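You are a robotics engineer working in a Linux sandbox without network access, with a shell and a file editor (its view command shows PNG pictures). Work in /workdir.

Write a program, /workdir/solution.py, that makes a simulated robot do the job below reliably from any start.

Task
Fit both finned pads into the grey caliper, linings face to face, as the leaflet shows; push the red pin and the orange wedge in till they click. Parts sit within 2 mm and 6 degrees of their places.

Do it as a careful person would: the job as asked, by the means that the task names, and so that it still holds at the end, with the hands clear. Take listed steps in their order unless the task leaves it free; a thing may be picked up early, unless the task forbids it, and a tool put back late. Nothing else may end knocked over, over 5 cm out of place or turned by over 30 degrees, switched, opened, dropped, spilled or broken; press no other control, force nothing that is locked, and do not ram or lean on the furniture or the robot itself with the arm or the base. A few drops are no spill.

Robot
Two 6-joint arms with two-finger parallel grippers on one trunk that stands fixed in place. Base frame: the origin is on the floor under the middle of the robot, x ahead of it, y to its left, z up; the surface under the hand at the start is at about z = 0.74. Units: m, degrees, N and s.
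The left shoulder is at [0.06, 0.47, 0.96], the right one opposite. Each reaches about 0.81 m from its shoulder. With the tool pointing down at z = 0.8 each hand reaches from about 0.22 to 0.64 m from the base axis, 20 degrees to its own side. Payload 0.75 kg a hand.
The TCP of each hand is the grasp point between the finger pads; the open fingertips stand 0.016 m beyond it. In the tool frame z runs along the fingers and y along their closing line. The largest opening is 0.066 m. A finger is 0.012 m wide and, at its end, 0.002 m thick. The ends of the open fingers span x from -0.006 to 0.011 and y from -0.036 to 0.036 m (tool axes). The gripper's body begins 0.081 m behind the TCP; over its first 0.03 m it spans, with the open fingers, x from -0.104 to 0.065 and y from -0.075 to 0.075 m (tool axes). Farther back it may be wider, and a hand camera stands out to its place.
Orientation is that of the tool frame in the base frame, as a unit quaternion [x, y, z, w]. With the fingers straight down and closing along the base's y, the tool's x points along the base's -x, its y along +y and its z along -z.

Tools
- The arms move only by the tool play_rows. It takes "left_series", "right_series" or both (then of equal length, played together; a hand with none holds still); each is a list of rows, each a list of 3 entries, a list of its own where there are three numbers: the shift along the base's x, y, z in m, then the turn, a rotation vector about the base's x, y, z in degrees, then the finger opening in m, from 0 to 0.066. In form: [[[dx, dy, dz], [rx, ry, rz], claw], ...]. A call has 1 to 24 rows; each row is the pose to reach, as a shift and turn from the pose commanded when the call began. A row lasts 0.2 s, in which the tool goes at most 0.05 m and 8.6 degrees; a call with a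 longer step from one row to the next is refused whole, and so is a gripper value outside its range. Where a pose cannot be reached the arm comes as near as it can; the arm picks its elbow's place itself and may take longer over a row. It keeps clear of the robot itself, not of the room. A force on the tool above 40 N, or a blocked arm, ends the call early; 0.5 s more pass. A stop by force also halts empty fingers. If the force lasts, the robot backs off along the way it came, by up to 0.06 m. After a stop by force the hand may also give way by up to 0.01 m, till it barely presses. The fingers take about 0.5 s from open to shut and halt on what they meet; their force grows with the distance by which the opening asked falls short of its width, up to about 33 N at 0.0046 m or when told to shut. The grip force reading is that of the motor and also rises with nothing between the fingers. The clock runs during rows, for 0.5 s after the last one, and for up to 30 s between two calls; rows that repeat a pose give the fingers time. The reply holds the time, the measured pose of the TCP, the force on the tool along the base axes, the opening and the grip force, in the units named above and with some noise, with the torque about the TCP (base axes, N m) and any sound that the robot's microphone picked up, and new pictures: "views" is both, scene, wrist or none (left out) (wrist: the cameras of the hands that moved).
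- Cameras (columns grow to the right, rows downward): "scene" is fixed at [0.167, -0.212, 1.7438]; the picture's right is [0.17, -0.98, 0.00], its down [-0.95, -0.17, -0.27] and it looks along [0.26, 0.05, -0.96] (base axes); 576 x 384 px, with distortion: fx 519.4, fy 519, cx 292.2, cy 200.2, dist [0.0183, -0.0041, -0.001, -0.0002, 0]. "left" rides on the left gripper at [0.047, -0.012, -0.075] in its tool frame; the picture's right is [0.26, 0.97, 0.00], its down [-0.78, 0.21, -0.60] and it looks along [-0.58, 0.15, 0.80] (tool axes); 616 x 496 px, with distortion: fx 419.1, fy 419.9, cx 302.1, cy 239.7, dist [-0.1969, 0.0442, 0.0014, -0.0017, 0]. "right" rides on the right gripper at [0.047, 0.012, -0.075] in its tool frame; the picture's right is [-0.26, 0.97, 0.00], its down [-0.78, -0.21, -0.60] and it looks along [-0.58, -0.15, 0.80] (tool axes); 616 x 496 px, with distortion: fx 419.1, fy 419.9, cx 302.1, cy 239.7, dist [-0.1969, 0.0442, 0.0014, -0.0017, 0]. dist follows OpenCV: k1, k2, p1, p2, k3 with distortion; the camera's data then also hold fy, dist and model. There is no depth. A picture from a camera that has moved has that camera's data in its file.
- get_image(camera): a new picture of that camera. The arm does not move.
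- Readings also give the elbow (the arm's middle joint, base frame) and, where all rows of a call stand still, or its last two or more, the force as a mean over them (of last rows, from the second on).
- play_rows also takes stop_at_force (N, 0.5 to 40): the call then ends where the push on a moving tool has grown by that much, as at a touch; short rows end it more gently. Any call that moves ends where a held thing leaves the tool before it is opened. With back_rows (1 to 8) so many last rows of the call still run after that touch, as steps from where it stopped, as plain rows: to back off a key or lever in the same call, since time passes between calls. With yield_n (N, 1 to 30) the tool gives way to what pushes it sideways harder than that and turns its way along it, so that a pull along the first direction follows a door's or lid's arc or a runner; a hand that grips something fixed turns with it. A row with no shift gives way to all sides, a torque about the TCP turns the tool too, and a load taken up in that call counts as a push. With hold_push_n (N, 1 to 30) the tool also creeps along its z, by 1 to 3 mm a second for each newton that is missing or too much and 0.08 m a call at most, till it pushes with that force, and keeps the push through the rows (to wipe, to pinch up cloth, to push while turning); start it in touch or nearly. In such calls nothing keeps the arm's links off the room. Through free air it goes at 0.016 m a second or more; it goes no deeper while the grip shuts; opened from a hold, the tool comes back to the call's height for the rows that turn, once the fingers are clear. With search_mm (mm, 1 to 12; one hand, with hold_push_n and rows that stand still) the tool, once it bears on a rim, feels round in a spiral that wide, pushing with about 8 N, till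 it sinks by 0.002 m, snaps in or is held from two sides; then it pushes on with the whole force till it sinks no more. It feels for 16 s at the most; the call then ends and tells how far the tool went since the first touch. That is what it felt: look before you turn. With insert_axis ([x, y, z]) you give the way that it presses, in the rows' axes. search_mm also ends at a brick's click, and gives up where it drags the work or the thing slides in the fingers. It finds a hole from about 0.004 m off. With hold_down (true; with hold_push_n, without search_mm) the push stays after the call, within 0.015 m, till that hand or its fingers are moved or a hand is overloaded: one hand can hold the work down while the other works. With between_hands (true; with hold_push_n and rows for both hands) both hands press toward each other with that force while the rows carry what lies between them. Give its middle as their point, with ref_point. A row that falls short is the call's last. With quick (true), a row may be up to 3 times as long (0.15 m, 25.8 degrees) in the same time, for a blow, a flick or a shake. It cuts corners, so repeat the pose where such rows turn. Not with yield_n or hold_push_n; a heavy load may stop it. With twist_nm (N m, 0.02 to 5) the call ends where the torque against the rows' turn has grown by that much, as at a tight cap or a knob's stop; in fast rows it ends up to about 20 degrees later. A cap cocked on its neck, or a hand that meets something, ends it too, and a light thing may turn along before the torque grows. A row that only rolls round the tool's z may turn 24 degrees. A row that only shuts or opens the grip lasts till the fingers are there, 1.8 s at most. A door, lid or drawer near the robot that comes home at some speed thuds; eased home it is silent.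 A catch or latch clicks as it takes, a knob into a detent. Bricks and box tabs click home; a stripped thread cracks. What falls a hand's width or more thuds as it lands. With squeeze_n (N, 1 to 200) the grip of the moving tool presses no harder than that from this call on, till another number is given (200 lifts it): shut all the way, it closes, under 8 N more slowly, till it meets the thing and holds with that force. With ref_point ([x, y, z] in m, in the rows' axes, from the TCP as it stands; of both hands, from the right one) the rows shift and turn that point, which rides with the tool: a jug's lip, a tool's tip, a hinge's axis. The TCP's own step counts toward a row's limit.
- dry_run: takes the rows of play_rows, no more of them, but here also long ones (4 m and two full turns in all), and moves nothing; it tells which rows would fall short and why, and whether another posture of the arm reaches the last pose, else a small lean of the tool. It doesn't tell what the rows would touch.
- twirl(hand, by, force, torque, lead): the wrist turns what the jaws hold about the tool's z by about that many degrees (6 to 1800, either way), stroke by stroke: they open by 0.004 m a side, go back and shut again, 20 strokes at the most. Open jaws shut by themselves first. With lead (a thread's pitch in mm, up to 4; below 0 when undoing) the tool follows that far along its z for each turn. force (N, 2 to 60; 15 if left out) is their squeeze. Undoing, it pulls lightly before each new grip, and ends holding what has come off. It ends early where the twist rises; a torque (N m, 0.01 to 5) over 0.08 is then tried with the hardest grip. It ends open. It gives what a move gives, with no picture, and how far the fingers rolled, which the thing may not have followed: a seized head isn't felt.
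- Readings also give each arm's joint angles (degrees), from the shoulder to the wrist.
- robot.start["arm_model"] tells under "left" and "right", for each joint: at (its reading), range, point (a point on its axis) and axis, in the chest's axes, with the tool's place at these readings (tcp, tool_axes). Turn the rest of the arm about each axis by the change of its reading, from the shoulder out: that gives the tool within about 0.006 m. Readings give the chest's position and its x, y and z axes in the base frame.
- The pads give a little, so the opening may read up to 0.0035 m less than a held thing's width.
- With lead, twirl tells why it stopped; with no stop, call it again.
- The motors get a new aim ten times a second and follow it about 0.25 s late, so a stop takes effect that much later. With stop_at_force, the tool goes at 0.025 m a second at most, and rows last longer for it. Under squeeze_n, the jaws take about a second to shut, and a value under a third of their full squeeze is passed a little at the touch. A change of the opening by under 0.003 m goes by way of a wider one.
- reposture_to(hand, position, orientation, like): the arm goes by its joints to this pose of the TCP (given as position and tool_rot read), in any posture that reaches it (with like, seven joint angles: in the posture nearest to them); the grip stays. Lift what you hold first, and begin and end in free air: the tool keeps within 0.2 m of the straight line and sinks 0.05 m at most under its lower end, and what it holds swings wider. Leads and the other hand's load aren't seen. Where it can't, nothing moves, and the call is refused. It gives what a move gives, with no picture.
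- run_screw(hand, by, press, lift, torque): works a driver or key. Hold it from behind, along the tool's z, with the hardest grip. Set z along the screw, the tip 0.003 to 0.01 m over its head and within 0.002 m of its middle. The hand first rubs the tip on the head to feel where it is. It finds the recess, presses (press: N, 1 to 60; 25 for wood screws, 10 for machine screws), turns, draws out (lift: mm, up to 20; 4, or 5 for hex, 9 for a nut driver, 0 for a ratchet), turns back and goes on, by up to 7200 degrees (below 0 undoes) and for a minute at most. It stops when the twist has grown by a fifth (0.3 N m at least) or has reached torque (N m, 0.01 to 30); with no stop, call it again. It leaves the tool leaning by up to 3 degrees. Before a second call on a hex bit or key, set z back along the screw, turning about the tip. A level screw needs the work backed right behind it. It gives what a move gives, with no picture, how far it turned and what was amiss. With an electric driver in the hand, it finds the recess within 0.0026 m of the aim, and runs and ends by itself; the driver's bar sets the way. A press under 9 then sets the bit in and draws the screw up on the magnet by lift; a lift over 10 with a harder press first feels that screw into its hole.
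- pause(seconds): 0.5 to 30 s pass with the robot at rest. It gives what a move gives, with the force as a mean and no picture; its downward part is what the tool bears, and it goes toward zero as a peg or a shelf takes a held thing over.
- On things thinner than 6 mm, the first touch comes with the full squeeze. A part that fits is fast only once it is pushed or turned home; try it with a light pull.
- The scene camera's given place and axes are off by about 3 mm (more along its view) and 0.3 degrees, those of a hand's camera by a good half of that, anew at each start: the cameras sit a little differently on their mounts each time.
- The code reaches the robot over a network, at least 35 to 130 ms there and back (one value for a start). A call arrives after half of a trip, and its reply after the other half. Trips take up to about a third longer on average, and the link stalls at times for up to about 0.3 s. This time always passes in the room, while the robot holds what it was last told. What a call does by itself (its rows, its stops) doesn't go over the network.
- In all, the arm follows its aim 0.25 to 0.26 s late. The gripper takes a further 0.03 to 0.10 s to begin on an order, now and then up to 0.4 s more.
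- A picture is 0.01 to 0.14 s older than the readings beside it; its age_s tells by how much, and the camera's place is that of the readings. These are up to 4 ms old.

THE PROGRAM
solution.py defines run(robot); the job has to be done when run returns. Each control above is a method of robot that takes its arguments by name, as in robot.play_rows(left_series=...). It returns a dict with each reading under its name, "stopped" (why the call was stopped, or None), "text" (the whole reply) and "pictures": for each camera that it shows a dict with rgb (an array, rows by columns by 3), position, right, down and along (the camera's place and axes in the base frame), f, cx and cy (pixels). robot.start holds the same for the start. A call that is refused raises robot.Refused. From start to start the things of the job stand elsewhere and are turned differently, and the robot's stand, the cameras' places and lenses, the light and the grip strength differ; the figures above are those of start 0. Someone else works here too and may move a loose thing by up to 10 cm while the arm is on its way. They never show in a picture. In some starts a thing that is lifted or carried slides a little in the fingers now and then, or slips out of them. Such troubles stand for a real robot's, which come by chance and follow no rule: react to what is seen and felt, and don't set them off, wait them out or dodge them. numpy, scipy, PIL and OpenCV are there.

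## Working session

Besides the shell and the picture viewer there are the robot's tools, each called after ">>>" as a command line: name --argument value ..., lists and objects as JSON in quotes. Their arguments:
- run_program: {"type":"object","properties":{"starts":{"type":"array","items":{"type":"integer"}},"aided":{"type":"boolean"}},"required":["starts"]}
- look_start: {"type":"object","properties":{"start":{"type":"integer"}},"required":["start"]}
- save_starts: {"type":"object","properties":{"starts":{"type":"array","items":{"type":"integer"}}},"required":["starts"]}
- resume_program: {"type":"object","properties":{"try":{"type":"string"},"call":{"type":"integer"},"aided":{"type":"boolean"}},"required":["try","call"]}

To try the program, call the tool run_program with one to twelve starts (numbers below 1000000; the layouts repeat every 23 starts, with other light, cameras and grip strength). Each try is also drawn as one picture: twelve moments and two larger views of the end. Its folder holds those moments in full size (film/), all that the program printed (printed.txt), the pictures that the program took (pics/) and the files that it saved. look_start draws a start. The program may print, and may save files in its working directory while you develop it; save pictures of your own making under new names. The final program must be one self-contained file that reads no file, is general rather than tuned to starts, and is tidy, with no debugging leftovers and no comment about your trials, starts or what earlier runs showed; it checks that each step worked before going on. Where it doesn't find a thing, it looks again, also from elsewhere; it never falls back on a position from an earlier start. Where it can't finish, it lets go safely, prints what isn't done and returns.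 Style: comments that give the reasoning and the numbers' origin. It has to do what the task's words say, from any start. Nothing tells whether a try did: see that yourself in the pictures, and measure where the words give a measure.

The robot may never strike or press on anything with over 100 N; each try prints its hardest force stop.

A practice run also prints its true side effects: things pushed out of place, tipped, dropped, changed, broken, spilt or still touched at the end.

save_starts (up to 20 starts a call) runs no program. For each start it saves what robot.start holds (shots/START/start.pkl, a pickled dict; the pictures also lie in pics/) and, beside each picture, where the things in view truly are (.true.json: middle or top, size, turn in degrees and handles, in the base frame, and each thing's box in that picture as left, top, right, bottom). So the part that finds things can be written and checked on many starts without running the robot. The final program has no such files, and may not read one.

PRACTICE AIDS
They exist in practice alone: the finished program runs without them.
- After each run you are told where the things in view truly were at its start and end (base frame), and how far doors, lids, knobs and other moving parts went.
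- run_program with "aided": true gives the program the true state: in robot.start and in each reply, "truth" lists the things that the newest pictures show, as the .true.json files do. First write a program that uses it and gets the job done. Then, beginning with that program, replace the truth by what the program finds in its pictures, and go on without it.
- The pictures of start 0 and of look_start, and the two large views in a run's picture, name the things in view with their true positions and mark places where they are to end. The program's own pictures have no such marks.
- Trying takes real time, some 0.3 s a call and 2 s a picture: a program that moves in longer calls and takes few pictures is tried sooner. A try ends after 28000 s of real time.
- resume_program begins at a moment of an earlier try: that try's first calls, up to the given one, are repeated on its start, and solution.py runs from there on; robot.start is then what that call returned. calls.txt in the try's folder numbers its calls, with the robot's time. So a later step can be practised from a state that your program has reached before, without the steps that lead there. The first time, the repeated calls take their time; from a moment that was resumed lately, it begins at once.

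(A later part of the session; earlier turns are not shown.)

View /workdir/v/a.png

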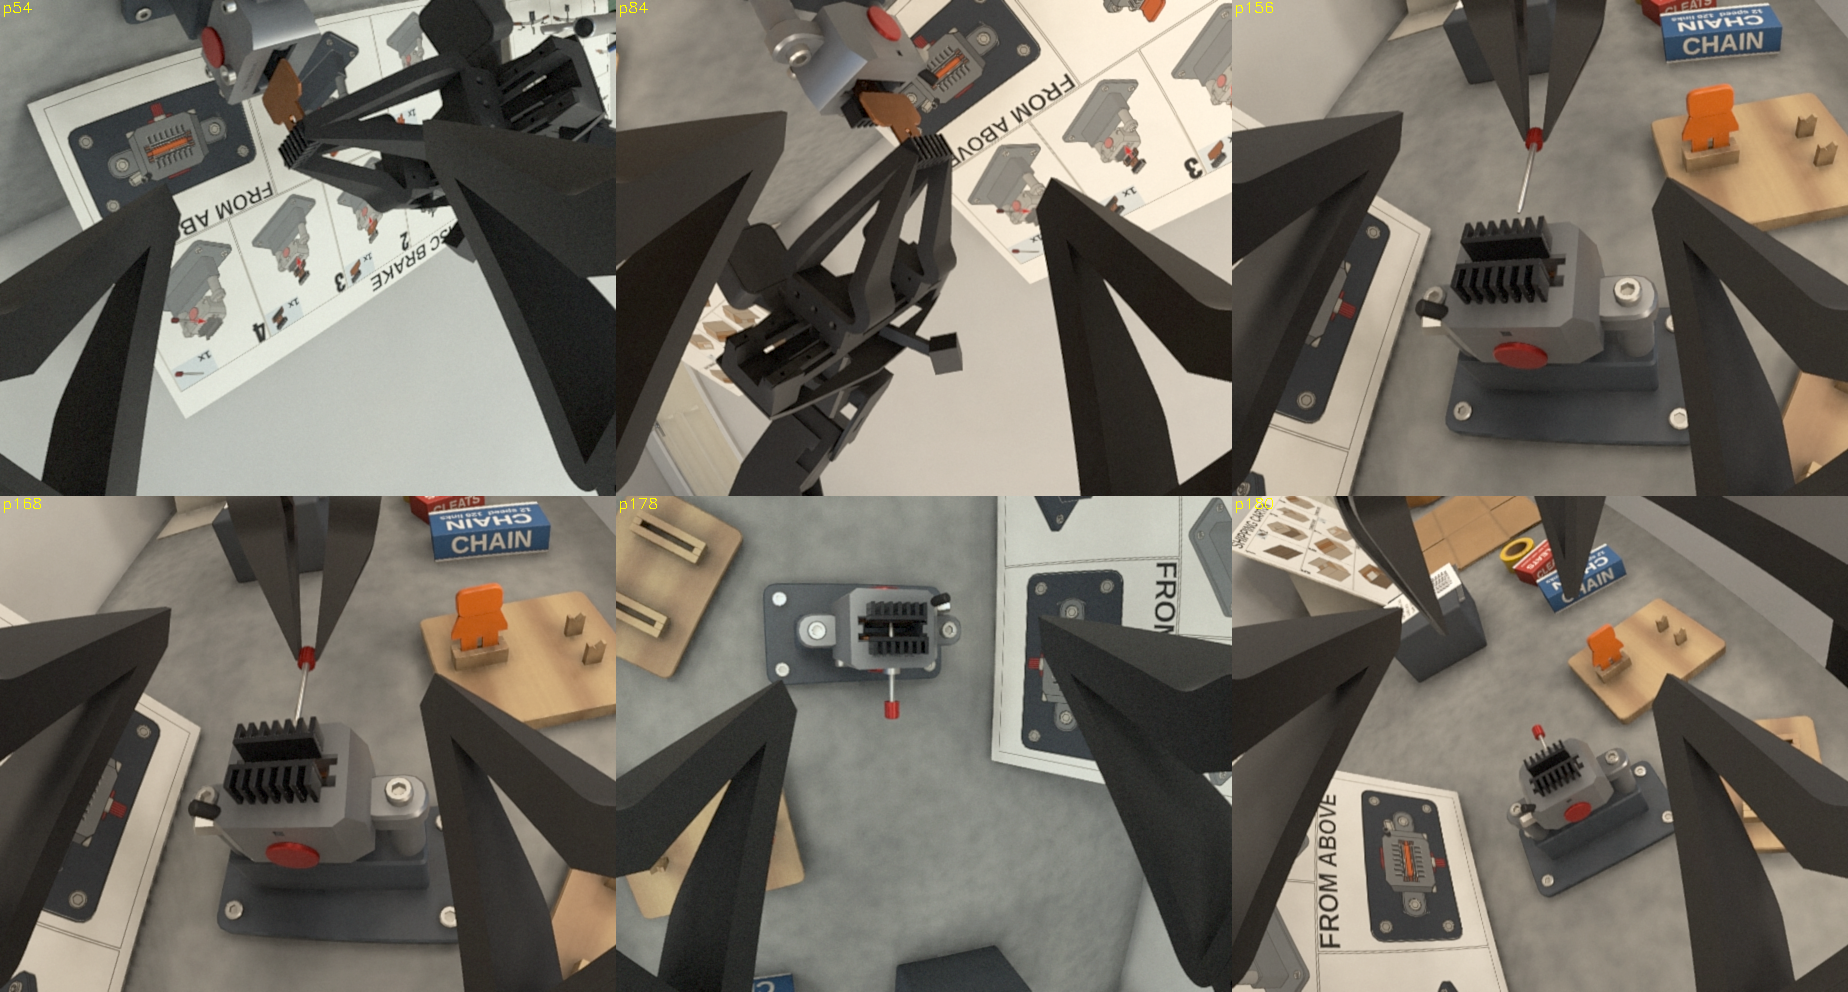

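```bash
cd /workdir && wc -l src/*
```

```text
  230 src/10_geometry.py
   97 src/20_parts.py
  252 src/30_view.py
   61 src/40_belief.py
  223 src/50_arm.py
  121 src/60_sight.py
  119 src/65_cell.py
  127 src/68_search.py
  151 src/70_hands.py
  287 src/80_job.py
 1668 total
```

```bash
cd /workdir && cat src/10_geometry.py src/20_parts.py
```

```text
import functools
import itertools
import re

import cv2
import numpy as np
from scipy.linalg import block_diag
from scipy.spatial import ConvexHull
from scipy.spatial.transform import Rotation

# ---------------------------------------------------------------- geometry
# Millimetres and degrees throughout; a pose is a 4 x 4 matrix.

BENCH = 740.0
X, Y, Z = np.eye(3)


def norm(v):
    return float(np.linalg.norm(v))


def unit(v):
    v = np.asarray(v, float)
    return v / np.maximum(np.linalg.norm(v, axis=-1, keepdims=True), 1e-12)


def rx(a):
    c, s = np.cos(np.radians(a)), np.sin(np.radians(a))
    return np.array([[1, 0, 0], [0, c, -s], [0, s, c]])


def ry(a):
    c, s = np.cos(np.radians(a)), np.sin(np.radians(a))
    return np.array([[c, 0, s], [0, 1, 0], [-s, 0, c]])


def rz(a):
    c, s = np.cos(np.radians(a)), np.sin(np.radians(a))
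    return np.array([[c, -s, 0], [s, c, 0], [0, 0, 1]])


def turn(vector):
    return cv2.Rodrigues(np.radians(np.asarray(vector, float)))[0]


def rotvec(R):
    return Rotation.from_matrix(R[:3, :3]).as_rotvec(degrees=True)


def angle(a, b):
    return float(np.degrees(np.arccos(np.clip(unit(a) @ unit(b), -1, 1))))


def heading(v):
    return float(np.degrees(np.arctan2(v[1], v[0])))


def pose(R=None, p=None):
    T = np.eye(4)
    if R is not None:
        T[:3, :3] = R
    if p is not None:
        T[:3, 3] = p
    return T


def shift(p):
    return pose(None, p)


def inv(T):
    return pose(T[:3, :3].T, -T[:3, :3].T @ T[:3, 3])


def place(T, points):
    return np.asarray(points, float) @ T[:3, :3].T + T[:3, 3]


def nudged(T, step):
    """T shifted by step[:3] and turned about its own origin by step[3:] (outer axes)."""
    return pose(turn(step[3:]) @ T[:3, :3], T[:3, 3] + step[:3])


def gap(A, B):
    """The step that nudges B to A."""
    return np.r_[A[:3, 3] - B[:3, 3], rotvec(A[:3, :3] @ B[:3, :3].T)]


def spread(shifts, turns, T=None):
    """Covariance of a pose known to so many mm and degrees, the turns about T's axes if given."""
    axes = np.eye(6) if T is None else block_diag(np.eye(3), T[:3, :3])
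    return axes @ np.diag(np.r_[np.ones(3) * shifts, np.ones(3) * turns] ** 2) @ axes.T


def about(doubt, T, point):
    """The covariance of T if the turns of this doubt go about a point given in T's axes."""
    carry = np.eye(6)
    carry[:3, 3:] = np.radians(np.cross(T[:3, :3] @ point, np.eye(3))).T
    return carry @ doubt @ carry.T


def box(xs, ys, zs):
    return np.array(list(itertools.product(xs, ys, zs)), float)


def prism(axis, outline, ends):
    """An outline in the two other axes (in x, y, z order), drawn out along an axis."""
    return np.vstack([np.insert(np.asarray(outline, float), axis, e, axis=1) for e in ends])


def circle(a, b, radius, corners=16):
    t = (np.arange(corners) + 0.5) * 2 * np.pi / corners
    return np.c_[a + radius * np.cos(t), b + radius * np.sin(t)]


def rounded(half_a, half_b, radius):
    t = np.radians([0, 22.5, 45, 67.5, 90])
    arc = np.c_[half_a - radius + radius * np.cos(t), half_b - radius + radius * np.sin(t)]
    return np.vstack([arc * s for s in ([1, 1], [1, -1], [-1, 1], [-1, -1])])


def mirrored(points, axis=0):
    points = np.asarray(points, float)
    twin = points.copy()
    twin[:, axis] *= -1
    return np.vstack([points, twin])


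# How a solid stands out from whatever lies behind it. GREY says no more than that it isn't warm.
PLAIN, DARK, BRIGHT, WARM, GREY = range(5)


class Shape:
    """A rigid thing as convex solids, each (corner points, tone), with marks along their edges."""

    def __init__(self, solids, spacing):
        self.corners = np.vstack([points for points, _ in solids])
        hulls = [ConvexHull(points) for points, _ in solids]
        faces = [h.equations[np.unique(h.equations.round(3), axis=0, return_index=True)[1]]
                 for h in hulls]
        self.faces = np.vstack(faces).astype(np.float32)
        self.first_face = np.cumsum([0] + [len(f) for f in faces[:-1]])
        self.low, self.high = self.corners.min(0), self.corners.max(0)
        self.middle, self.size = (self.low + self.high) / 2, float((self.high - self.low).max())
        self.radius = float(np.linalg.norm(self.corners - self.middle, axis=1).max())
        self._mark_edges(hulls, [tone for _, tone in solids], spacing)
        self._mark_faces(hulls, [tone for _, tone in solids], 2 * spacing)
        self.probes = np.vstack([self.corners, self.points])

    def _mark_edges(self, hulls, tones, spacing):
        marks, offset, run = [], 0, 0.0
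        for number, (hull, tone) in enumerate(zip(hulls, tones)):
            for f, (triangle, others) in enumerate(zip(hull.simplices, hull.neighbors)):
                for k, g in enumerate(others):
                    n1, n2 = hull.equations[f, :3], hull.equations[g, :3]
                    if g < f or n1 @ n2 > 0.999:
                        continue
                    a, b = np.delete(triangle, k) + offset
                    run += norm(self.corners[a] - self.corners[b]) / spacing
                    count, run = int(run), run % 1
                    marks += [(a, b, (i + 0.5) / count, number, tone, *n1, *n2) for i in range(count)]
            offset += len(hull.points)
        marks = np.array(marks)
        a, b = self.corners[marks[:, 0].astype(int)], self.corners[marks[:, 1].astype(int)]
        points, n1, n2 = a + (b - a) * marks[:, 2:3], marks[:, 5:8], marks[:, 8:11]
        # An edge shows nothing where it is buried, or where one of its faces runs on flush.
        keep = self.distance(points + 0.05 * unit(n1 + n2)) > 0
        for n, other in ((n1, n2), (n2, n1)):
            beyond = points + 0.3 * unit(other - n * np.sum(n * other, 1, keepdims=True))
            keep &= (self.distance(beyond - 0.03 * n) > 0) | (self.distance(beyond + 0.03 * n) < 0)
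        self.marks = marks[keep]
        self.points, self.along = points[keep], unit(b - a)[keep]
        self.n1, self.n2, self.tone = n1[keep], n2[keep], marks[keep, 4].astype(int)
        self.sharp = (np.sum(self.n1 * self.n2, 1) < np.cos(np.radians(35))) & (self.tone != DARK)

    def _mark_faces(self, hulls, tones, spacing):
        spots, dice = [], np.random.default_rng(0)
        for hull, tone in zip(hulls, tones):
            for triangle, face in zip(hull.points[hull.simplices], hull.equations):
                count = int(norm(np.cross(*(triangle[1:] - triangle[0]))) / 2 / spacing ** 2 + dice.random())
                spots += [(*(mix @ triangle + 0.15 * face[:3]), *face[:3], tone)
                          for mix in dice.dirichlet([1, 1, 1], count)]
        spots = np.array(spots)
        spots = spots[self.distance(spots[:, :3]) > 0.1]
        self.spots, self.spot_normal, self.spot_tone = spots[:, :3], spots[:, 3:6], spots[:, 6].astype(int)

    def _heights(self, points):
        return np.asarray(points, np.float32) @ self.faces[:, :3].T + self.faces[:, 3]

    def distance(self, points):
        """How far points lie outside at least; below zero inside."""
        return np.maximum.reduceat(self._heights(points), self.first_face, axis=1).min(1)

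    def hides(self, points, eye):
        """Which points the shape hides from the eye; those on its own skin count as outside."""
        aside = np.linalg.norm(np.cross(self.middle - eye, unit(points - eye)), axis=1)
        if not np.any(aside < self.radius):
            return np.zeros(len(points), bool)
        start, end = self._heights(points) + 0.04, self._heights(eye) + 0.04
        fall = start - end
        fall[fall == 0] = 1e-9
        cut = start / fall
        enter = np.maximum.reduceat(np.where(fall > 0, cut, 0), self.first_face, axis=1)
        leave = np.minimum.reduceat(np.where(fall < 0, cut, 1), self.first_face, axis=1)
        return (np.maximum(enter, 0) < np.minimum(leave, 1)).any(1)

    def edges_seen(self, eye, most):
        """Up to so many marks that the eye sees, and which of them lie on a solid's outline."""
        sight = eye - self.points
        front1, front2 = np.sum(self.n1 * sight, 1) > 0, np.sum(self.n2 * sight, 1) > 0
        index = np.flatnonzero((front1 != front2) | (front1 & front2 & self.sharp))
        index = index[::len(index) // most + 1]
        index = index[~self.hides(self.points[index], eye)]
        return index, (front1 != front2)[index]


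def apart(a, A, b, B, enough):
    """How far the shapes a and b lie apart at the poses A and B, counted up to enough."""
    to_b = inv(B) @ A
    middle = place(to_b, a.middle)
    if norm(middle - np.clip(middle, b.low, b.high)) > a.radius + enough:
        return enough
    for one, other, T in ((a, b, to_b), (b, a, inv(to_b))):
        points = place(T, one.probes)
        points = points[np.all((points > other.low - enough) & (points < other.high + enough), 1)]
        if len(points):
            enough = min(enough, float(other.distance(points).min()))
    return enough


# ---------------------------------------------------------------- the parts
# All sizes are measured off the parts in close pictures.


def caliper_solids():
    """Origin on the bench under the slot, x along the slot, the pin's bushing towards -y."""
    solids = [(prism(2, rounded(65, 35, 8.3), (0, 6)), DARK),
              (box((-44.5, 44.5), (-9.6, 9.6), (6, 44)), PLAIN),
              (box((-18.4, 18.4), (-6.5, 6.5), (70, 72)), PLAIN),
              (prism(1, circle(0, 95.5, 4.5), (-20, -23)), PLAIN)]
    solids += [(prism(2, circle(x, y, 4.65, 12), (6, 9.1)), BRIGHT) for x in (-54, 54) for y in (-24, 24)]
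    end = [prism(2, circle(37, 0, 7.6, 12), (44, 73.1)),  # post
           prism(2, np.vstack([circle(37, 0, 9.2), [(26, 9), (26, -9)]]), (73.1, 80.8)),  # ear
           prism(2, circle(37, 0, 4.25, 12), (80.8, 86.5)),  # bolt
           mirrored([(18.4, 20, 100), (18.4, 20, 70), (22, 17, 100), (27, 15, 92), (27, 15, 70)], 1),
           mirrored([(18.4, 2, 100), (16, 2, 100), (18.4, 3.35, 97.9), (14.6, 3.35, 97.9),
                     (18.4, 3.35, 70), (14.6, 3.35, 70)], 1),  # rib between the two pockets
           prism(1, circle(23.7, 78, 3, 12), (-12, -19.5))]  # screw
    wall = prism(0, [(6.5, 100), (20, 100), (20, 70), (5.7, 70), (5.7, 98)], (-18.4, 18.4))
    cap = prism(1, circle(0, 80.1, 9.5, 24), (20, 22.3))
    for side in (1, -1):
        solids += [(points * [side, 1, 1], PLAIN) for points in end]
        solids += [(wall * [1, side, 1], PLAIN), (cap * [1, side, 1], WARM)]
    return solids


def holder_solids(x, y, half_length, half_width, top):
    """Four wooden walls, 4.5 thick, round an upright slot."""
    walls = [box((-half_length - 4.5, half_length + 4.5), (half_width, half_width + 4.5), (10.8, top)),
             box((half_length, half_length + 4.5), (-half_width, half_width), (10.8, top))]
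    return [(wall * [side, side, 1] + [x, y, 0], PLAIN) for wall in walls for side in (1, -1)]


def finger_solids(opening):
    """Both fingers in the tool's axes. Their inner faces lean 5.6 degrees, so the tips grip."""
    sections = [((-1.75, 8.25), (-0.05, 1.6), 16.4), ((-20.2, 18.2), (5.05, 25), -35), ((-23.75, 20.15), (6.05, 25), -45)]
    blade = np.vstack([box(xs, ys, (z,)) for xs, ys, z in sections])
    heel = prism(1, np.vstack([circle(16, -51.3, 11.7), [(-23.75, -45), (-28, -55), (-22, -63)]]), (6, 25))
    return [((points + [0, opening / 2, 0]) * [1, side, 1], DARK) for points in (blade, heel) for side in (1, -1)]


CALIPER = Shape(caliper_solids(), 1.5)

# Origin in the middle of the lower edge, x across, y towards the lining, z up to the fins.
PAD = Shape([(prism(1, mirrored([(16, 0), (18, 3), (18, 13.6), (14, 17)]), (-0.9, 0.9)), WARM),
             (box((-9, 9), (-0.9, 0.9), (17, 27.4)), WARM),
             (np.vstack([box((-14.2, 14.2), (0.9,), (0.5, 15.2)), box((-13.1, 13.1), (3.2,), (1, 14.7))]), GREY),
             (prism(1, circle(0, 21.5, 2.1, 12), (-1, 1)), PLAIN),
             (box((-14, 14), (-1, 1), (27.4, 39)), DARK)]
            + [(box((x - 1, x + 1), (-7.6, -1), (27.4, 39)), DARK) for x in np.linspace(-13, 13, 7)], 1.0)

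# Origin at the back of the head, y towards the point.
PIN = Shape([(prism(1, circle(0, 0, 4), (0, 9)), WARM),
             (np.vstack([prism(1, circle(0, 0, 1.5, 12), (9, 46)), prism(1, circle(0, 0, 0.3, 12), (50,))]), GREY)],
            0.8)

# Origin between the tips of the fork, x across, z up to the tab.
WEDGE = Shape([(box((-12, -1.9), (-1.35, 1.35), (0, 20.5)), WARM),
               (box((1.9, 12), (-1.35, 1.35), (0, 20.5)), WARM),
               (box((-12, 12), (-1.35, 1.35), (20.5, 23)), WARM),
               (prism(1, mirrored([(18, 22.3), (18, 26), (13, 38.6)]), (-1.35, 1.35)), WARM),
               (prism(1, rounded(13.8, 8, 4.4) + [0, 46.6], (-2.5, 2.5)), WARM)], 1.0)

PAD_BOARD = Shape([(prism(2, rounded(40, 55, 6), (0.7, 10.8)), WARM)]
                  + holder_solids(0, -24.5, 19.6, 2.2, 24.5) + holder_solids(0, 24.5, 19.6, 2.2, 24.5), 2.5)

PIN_BOARD = Shape([(prism(2, rounded(65, 55, 6), (0.7, 10.8)), WARM)] + holder_solids(35, 0, 13, 1.75, 24)
                  + [(prism(1, [(-35, 10.8), (-35, 24), (x, 28), (x, 10.8)], (y - 2, y + 2)), PLAIN)
                     for x in (-41, -29) for y in (-8.4, 20.1)], 2.5)


# The leaflet's card leans back; origin in the middle of its foot.
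LEAFLET = Shape([(prism(1, [(0, 0), (186, 265), (193, 265), (193, 0)], (-210, 210)), BRIGHT)], 15)

# In the caliper's axes, what only has to be kept clear of: the bench, the caliper's bleed nipple
# and hose fitting, and the room that the neighbouring jobs take up on both sides.
SURROUNDINGS = [Shape([(box((-260, 600), (-900, 900), (-40, 0)), PLAIN)], 200),
                Shape([(box((21, 45), (9, 27), (84, 111)), PLAIN)], 2.5),
                Shape([(box((-200, 400), (-900, -275), (0, 32)), PLAIN),
                       (box((-200, 400), (-900, -430), (0, 80)), PLAIN),
                       (box((-5, 400), (-900, -300), (0, 80)), PLAIN),
                       (box((-160, 400), (315, 900), (0, 50)), PLAIN),
                       (box((40, 400), (310, 900), (0, 170)), PLAIN)], 100)]

FINGER = Shape(finger_solids(0)[::2], 2.0)
# Rail, camera, body, motor and wrist, in the tool's axes.
HAND = Shape([(box((-31, 31), (-75, 75), (-111, -70)), PLAIN), (box((31, 65), (-25, 25), (-111, -66)), PLAIN),
              (box((-32, 32), (-32, 32), (-160, -111)), PLAIN), (box((-104, -31), (-27, 27), (-145, -88)), PLAIN),
              (box((-45, 45), (-45, 45), (-240, -160)), PLAIN)], 10)


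def stances(shape, tilts, yaws):
    """Poses in which a shape rests on level ground with its middle over the origin."""
    turns = [rz(yaw) @ rx(tilt) for tilt in tilts for yaw in yaws]
    return [pose(R, [*-(R @ shape.middle)[:2], -(shape.corners @ R[2]).min()]) for R in turns]
```

```bash
cd /workdir && cat src/30_view.py src/40_belief.py
```

```text
# ---------------------------------------------------------------- seeing


class View:
    """One picture with its lens, its pose in the room and what blocks its sight."""

    def __init__(self, picture):
        self.rgb = balanced(np.asarray(picture["rgb"], np.float32))
        self.K = np.array([[picture["f"], 0, picture["cx"]],
                           [0, picture.get("fy", picture["f"]), picture["cy"]], [0, 0, 1]])
        self.dist = np.array(picture.get("dist", np.zeros(5)), float)
        u, _, vt = np.linalg.svd(np.array([picture[k] for k in ("right", "down", "along")]).T)
        self.at = pose(u @ vt, 1000 * np.asarray(picture["position"]))
        self.free = np.zeros(self.rgb.shape[:2], np.uint8)
        self.free[3:-3, 3:-3] = 1
        self.screens = []  # the other hand, as shapes and poses
        # Grain from the median step between neighbours: most of a picture is smooth.
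        steps = np.abs(np.diff(self.rgb.mean(2)[::3], axis=1))
        self.grain = 0.6 + float(np.mean(steps[steps <= np.percentile(steps, 80)]))
        self.smooth = cv2.GaussianBlur(self.rgb, (0, 0), 0.6)

    def pixels(self, points):
        """Pixels of points given in the camera's axes."""
        depth = np.maximum(points[:, 2], 1.0)
        x, y = np.clip(points[:, 0] / depth, -1.6, 1.6), np.clip(points[:, 1] / depth, -1.6, 1.6)
        k1, k2, p1, p2, k3 = self.dist
        r = x * x + y * y
        bend = 1 + r * (k1 + r * (k2 + r * k3))
        bent = np.c_[x * bend + 2 * p1 * x * y + p2 * (r + 2 * x * x),
                     y * bend + p1 * (r + 2 * y * y) + 2 * p2 * x * y]
        return bent * np.diag(self.K)[:2] + self.K[:2, 2]

    def project(self, points):
        return self.pixels(place(inv(self.at), np.atleast_2d(points)))

    def rays(self, pixels):
        flat = cv2.undistortPointsIter(np.asarray(pixels, float).reshape(-1, 1, 2), self.K, self.dist,
                                       None, None, (cv2.TERM_CRITERIA_COUNT, 20, 0))[:, 0]
        return np.c_[flat, np.ones(len(flat))] @ self.at[:3, :3].T

    def on_level(self, pixels, z):
        rays = self.rays(pixels)
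        return self.at[:3, 3] + rays * ((z - self.at[2, 3]) / np.minimum(rays[:, 2:], -1e-3))

    def block(self, solids, T, margin):
        """Leave out what these solids, at pose T, cover, and so many pixels round it."""
        cover = np.zeros_like(self.free)
        for points, _ in solids:
            cv2.fillConvexPoly(cover, cv2.convexHull(self.project(place(T, points)).round().astype(np.int32)), 1)
        self.free[cv2.dilate(cover, cv2.getStructuringElement(cv2.MORPH_ELLIPSE, (2 * margin + 1,) * 2)) > 0] = 0

    def edge_maps(self):
        """For each tone and 16 outward directions: how clear an edge lies near, at half size."""
        small = cv2.GaussianBlur(self.rgb, (0, 0), 1.0)[::2, ::2]
        light = np.log(small.mean(2) + 30)
        slopes = [np.dstack([cv2.Sobel(image, cv2.CV_32F, *order) for order in ((1, 0), (0, 1))]) / 4
                  for image in (light, 2.5 * warmth(small))]
        maps = np.zeros((5, 16, *light.shape), np.float32)
        for k in range(16):
            for tone, slope, sign in ((DARK, slopes[0], 1), (WARM, slopes[1], -1)):
                size = np.linalg.norm(slope, axis=2) + 1e-6
                facing = np.clip(sign * slope @ rz(22.5 * k)[:2, 0] / size, 0, 1) ** 8
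                clear = (facing * size / (size + 0.15) * self.free[::2, ::2]).astype(np.float32)
                maps[tone, k] = cv2.GaussianBlur(cv2.dilate(clear, np.ones((2, 2))), (0, 0), 0.7)
        maps[BRIGHT] = np.roll(maps[DARK], 8, 0)
        maps[PLAIN] = maps[GREY] = np.max([maps[DARK], maps[BRIGHT], maps[WARM], np.roll(maps[WARM], 8, 0)], 0)
        # Print and clutter answer to every direction, which says nothing about a shape.
        for family in maps:
            family -= cv2.GaussianBlur(family.mean(0), (0, 0), 3)
        return maps

    def is_free(self, pixels):
        u, v = np.round(pixels).astype(int).T
        return self.free[np.clip(v, 0, len(self.free) - 1), np.clip(u, 0, self.free.shape[1] - 1)] > 0

    def colours(self, pixels):
        pixels = np.asarray(pixels, np.float32)
        grid = pixels.reshape(len(pixels), -1, 2)
        found = cv2.remap(self.smooth, grid[..., 0], grid[..., 1], cv2.INTER_CUBIC,
                          borderMode=cv2.BORDER_REPLICATE)
        return np.maximum(found, 0).reshape(*pixels.shape[:-1], 3)


def balanced(rgb):
    """The picture without its colour cast: bench and paper, its commonest pale colour, are neutral."""
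    lit = rgb[::4, ::4].reshape(-1, 3)
    lit = np.log(lit[(lit.min(1) > 50) & (lit.max(1) < 250)])
    tints, cast = lit - lit[:, 1:2], np.zeros(3)
    for width in (0.15, 0.1, 0.07, 0.05):
        near = np.exp(-0.5 * np.sum((tints - cast) ** 2, 1) / width ** 2)
        cast = near @ tints / (near.sum() + 20)
    return rgb * np.exp(-np.clip(cast, -0.15, 0.15)).astype(np.float32)


def warmth(rgb):
    return (rgb[..., 0] - 0.6 * rgb[..., 1] - 0.4 * rgb[..., 2]) / (rgb[..., 0] + 25)


class Outline:
    """Where a view should show the edges of a shape at pose T; a sketch has few marks, blocked or not."""

    def __init__(self, view, shape, T, others=(), sketch=False):
        self.view = view
        eye = view.at[:3, 3]
        index, rim = shape.edges_seen(place(inv(T), eye), 110 if sketch else 2000)
        points = place(T, shape.points[index])
        pixels = view.project(points)
        run = view.project(place(T, shape.points[index] + 0.1 * shape.along[index])) - pixels
        scale = view.K[0, 0] / np.maximum(np.linalg.norm(points - eye, axis=1), 1)
        keep = (sketch | view.is_free(pixels)) & (np.linalg.norm(run, axis=1) > 0.025 * scale)
        for other, at in [] if sketch else [*others, *view.screens]:
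            keep[keep] = ~other.hides(place(inv(at), points[keep]), place(inv(at), eye))
        self.index, self.points, self.pixels = index[keep], points[keep], pixels[keep]
        self.run = unit(run[keep])
        outward = (shape.n1 + shape.n2)[self.index] @ T[:3, :3].T
        across = self.run[:, ::-1] * [1, -1]
        side = np.sum((view.project(self.points + 0.05 * outward) - self.pixels) * across, 1)
        self.across = across * np.where(side < 0, -1, 1)[:, None]
        self.tone = np.where(rim[keep], shape.tone[self.index], PLAIN)
        # Foreshortened edges crowd their marks, which then count for less.
        weight = np.minimum(np.linalg.norm(run, axis=1) * 10 / scale, 1)
        self.weight, self.hidden = weight[keep], float(weight[~keep].sum())
        self.origin = T[:3, 3]

    def slopes(self):
        """Pixels that each mark moves across its edge for each entry of a nudge."""
        push = np.stack([np.sum((self.view.project(self.points + 0.1 * axis) - self.pixels)
                                * self.across, 1) * 10 for axis in (X, Y, Z)], 1)
        return np.c_[push, np.radians(np.cross(self.points - self.origin, push))]

    def edges_near(self, reach, count=4):
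        """Offsets across the outline (pixels) and clarity (0..1) of the picture's edges."""
        steps = np.arange(-reach - 2, reach + 2.1, 0.5)
        grid = (self.pixels[:, None, None] + self.across[:, None, None] * steps[:, None, None]
                + self.run[:, None, None] * np.array([-1.5, 0, 1.5])[:, None])
        strip = self.view.colours(grid)
        line = strip.mean(2)
        inner, outer = line[:, :-3], line[:, 3:]
        step = np.sqrt(np.mean((outer - inner) ** 2, 2))
        slant = np.sqrt(np.mean((strip[:, :, 2] - strip[:, :, 0]) ** 2, 2))
        slant = (slant[:, 1:-2] + slant[:, 2:-1]) / 2
        clear = np.maximum(step - 0.6 * slant - 0.5 * self.view.grain, 0)
        clear = clear / (clear + 1.5 * self.view.grain + 0.025 * (inner + outer).mean(2))
        lighter, warmer, tone = inner.sum(2) > outer.sum(2), warmth(inner) > warmth(outer), self.tone[:, None]
        clear[((tone == DARK) & lighter) | ((tone == BRIGHT) & ~lighter) | ((tone == WARM) & ~warmer)] *= 0.2
        before, peak, after = step[:, :-2], step[:, 1:-1], step[:, 2:]
        clear = clear[:, 1:-1] * ((peak > before) & (peak >= after))
        top = np.clip(0.5 * (after - before) / np.maximum(2 * peak - before - after, 1e-6), -0.5, 0.5)
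        offsets = steps[2:-3] + 0.25 + 0.5 * top
        best = np.argsort(-clear, axis=1)[:, :count]
        return np.take_along_axis(offsets, best, 1), np.take_along_axis(clear, best, 1)

    def support(self, slack=0.8):
        """How well each mark lies on an edge of the picture, 0..1."""
        if not len(self.index):
            return np.zeros(0)
        offsets, clear = self.edges_near(2)
        return (clear * np.exp(-0.5 * (offsets / slack) ** 2)).max(1)


def paint(view, shape, T, others):
    """How far the faces in sight are warm where they should be and nowhere else, 0..1."""
    wanted = np.isin(shape.spot_tone, (WARM, GREY, DARK))
    points, tones, eye = place(T, shape.spots[wanted]), shape.spot_tone[wanted], view.at[:3, 3]
    seen = view.is_free(view.project(points))
    for other, at in [(shape, T), *others, *view.screens]:
        seen[seen] = ~other.hides(place(inv(at), points[seen]), place(inv(at), eye))
    if not seen.any():
        return 0.0
    warm = np.clip((warmth(view.colours(view.project(points[seen]))) - 0.12) / 0.1, 0, 1)
    right = np.where(tones[seen] == WARM, warm, 1 - warm)
    facing = np.sum(shape.spot_normal[wanted][seen] @ T[:3, :3].T * unit(eye - points[seen]), 1) ** 2
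    shares = [facing * (tones[seen] == tone) for tone in set(tones)]
    worst = min((share @ right + 3) / (share.sum() + 4) for share in shares)
    # Blur spoils up to a quarter of the spots, those near edges.
    return float(min(worst / 0.75, 1))


class Fit:
    """A shape's pose, drawn from a guess onto the edges in a view.

    Each mark is shared among the edges near it, and the tolerance shrinks from the reach
    (pixels) to half a pixel, so that clutter lets go as the true edges take hold."""

    def __init__(self, view, shape, guess, doubt, reach=6, others=(), start=None):
        T = guess if start is None else start
        self.firm = self.prior = np.linalg.inv(doubt)
        for span in [r for r in (16, 10, 6) if r <= reach] + [3, 2]:
            outline = Outline(view, shape, T, others)
            if not len(outline.index):
                break
            J, (offsets, clear) = outline.slopes(), outline.edges_near(span)
            step, drift = np.zeros(6), gap(T, guess)
            for slack in np.geomspace(span / 2, max(span / 5, 0.5), 8):
                miss = offsets - (J @ step)[:, None]
                share = clear ** 2 * np.exp(-0.5 * (miss / slack) ** 2)
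                share *= outline.weight[:, None] / (share.sum(1, keepdims=True) + 0.15)
                # Neighbouring marks err alike: about four of them make one measurement.
                trust = 0.25 / slack ** 2
                self.firm = self.prior + trust * (J.T * share.sum(1)) @ J
                step = np.linalg.solve(self.firm, trust * J.T @ (share * offsets).sum(1) - self.prior @ drift)
            T = nudged(T, step)
        outline = Outline(view, shape, T, others)
        support = float(outline.support() @ outline.weight)
        self.view, self.at, self.count = view, T, float(outline.weight.sum())
        self.score = paint(view, shape, T, others) * support / (self.count + 5)
        # Between rival poses, one that shows little of the shape proves little.
        self.merit = self.score * self.count / (self.count + 0.3 * outline.hidden + 5)


def best_fit(view, shape, guess, doubt, others, starts=()):
    """The best of the fits begun at the guess and, where it is vague, to both sides of it."""
    outline = Outline(view, shape, guess, others)
    if len(outline.index) < 15:
        return None
    root = np.linalg.cholesky(doubt)
    _, sways, ways = np.linalg.svd(outline.slopes() @ root / np.sqrt(len(outline.index)), full_matrices=False)
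    starts = [guess, *starts] + [nudged(guess, sign * root @ way) for way in ways[sways > 4] for sign in (0.8, -0.8)]
    fits = [Fit(view, shape, guess, doubt, 1.5 * norm(sways) + 2, others, start) for start in starts]
    return max(fits, key=lambda fit: fit.merit)


def seek(view, shape, stances, low, high, count):
    """The likeliest poses of a shape that stands in one of the stances, anywhere in an area."""
    maps, tile, found = view.edge_maps, 50, []
    pitch = 2.5 * (view.at[2, 3] - BENCH) / view.K[0, 0]
    steps = np.arange(-tile / 2, tile / 2, pitch) + pitch / 2
    steps = np.array(list(itertools.product(steps, steps)), np.float32)
    for spot in itertools.product(*[np.arange(a + tile / 2, b + tile / 2, tile) for a, b in zip(low, high)]):
        if not view.is_free(view.project(np.c_[steps[::7] + spot, np.full(len(steps[::7]), BENCH)])).any():
            continue
        for stance in stances:
            T = shift([*spot, BENCH]) @ stance
            outline = Outline(view, shape, T, sketch=True)
            points, pixels, across = outline.points, outline.pixels, outline.across
            drift = np.stack([view.project(points + axis) - pixels for axis in (X, Y)]).astype(np.float32)
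            u, v = (np.clip((pixels[:, k] + steps @ drift[..., k]) / 2 + 1, 0, maps.shape[3 - k] - 1).astype(int)
                    for k in (0, 1))
            way = np.round(np.arctan2(across[:, 1], across[:, 0]) * 8 / np.pi).astype(int) % 16
            weight = outline.weight * np.where(outline.tone == PLAIN, 1, 2)
            scores = maps[outline.tone, way, v, u] @ weight / weight.sum()
            found.append((scores.max(), shift([*steps[scores.argmax()], 0]) @ T))
    best = []
    for score, T in sorted(found, key=lambda item: -item[0]):
        if len(best) == count:
            break
        if all(np.abs(place(T - other, shape.corners)).max() > 12 for _, other in best):
            best.append((score, T))
    return best


# ---------------------------------------------------------------- what is known, and how well


class Unknown:
    """Six numbers of the filter: a pose, or one value for each joint."""

    def __init__(self, value, first):
        self.value, self.rows = value, slice(first, first + 6)

    def moved(self, step):
        return nudged(self.value, step) if self.value.ndim == 2 else self.value + step


class Belief:
    """One Kalman filter over the arms' errors and the things' poses.

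    Every picture of a thing that stands still thus also calibrates the arm that took it."""

    def __init__(self):
        self.unknowns, self.doubt = [], np.zeros((0, 0))

    def add(self, value, doubt):
        self.unknowns.append(Unknown(value, len(self.doubt)))
        self.doubt = block_diag(self.doubt, doubt)
        return self.unknowns[-1]

    def loosen(self, unknown, doubt):
        self.doubt[unknown.rows, unknown.rows] += doubt

    def reset(self, unknown, value):
        unknown.value = value
        self.doubt[unknown.rows] = self.doubt[:, unknown.rows] = 0

    def expect(self, function, unknowns):
        """A pose that depends on these unknowns, and its slopes by all numbers of the filter."""
        value, slopes = function(), np.zeros((6, len(self.doubt)))
        for unknown in unknowns:
            kept = unknown.value
            for k, step in enumerate(0.01 * np.eye(6)):
                unknown.value = unknown.moved(step)
                slopes[:, unknown.rows.start + k] = gap(function(), value) / 0.01
                unknown.value = kept
        return value, slopes

    def learn(self, function, unknowns, fit, floor):
        """Take in what a fit adds to its prior. Repeated, since first errors reach ten degrees."""
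        noise = np.linalg.inv(fit.firm - fit.prior + 1e-5 * np.eye(6))
        held_back = noise @ fit.prior @ gap(fit.at, function())
        values, step = [unknown.value for unknown in self.unknowns], np.zeros(len(self.doubt))
        for _ in range(3):
            expected, slopes = self.expect(function, unknowns)
            total = slopes @ self.doubt @ slopes.T + floor + noise
            gain = np.linalg.solve(total, slopes @ self.doubt).T
            step = gain @ (gap(fit.at, expected) + held_back + slopes @ step)
            for unknown, value in zip(self.unknowns, values):
                unknown.value = value
                unknown.value = unknown.moved(step[unknown.rows])
        self.doubt -= gain @ total @ gain.T
        self.doubt = (self.doubt + self.doubt.T) / 2
```

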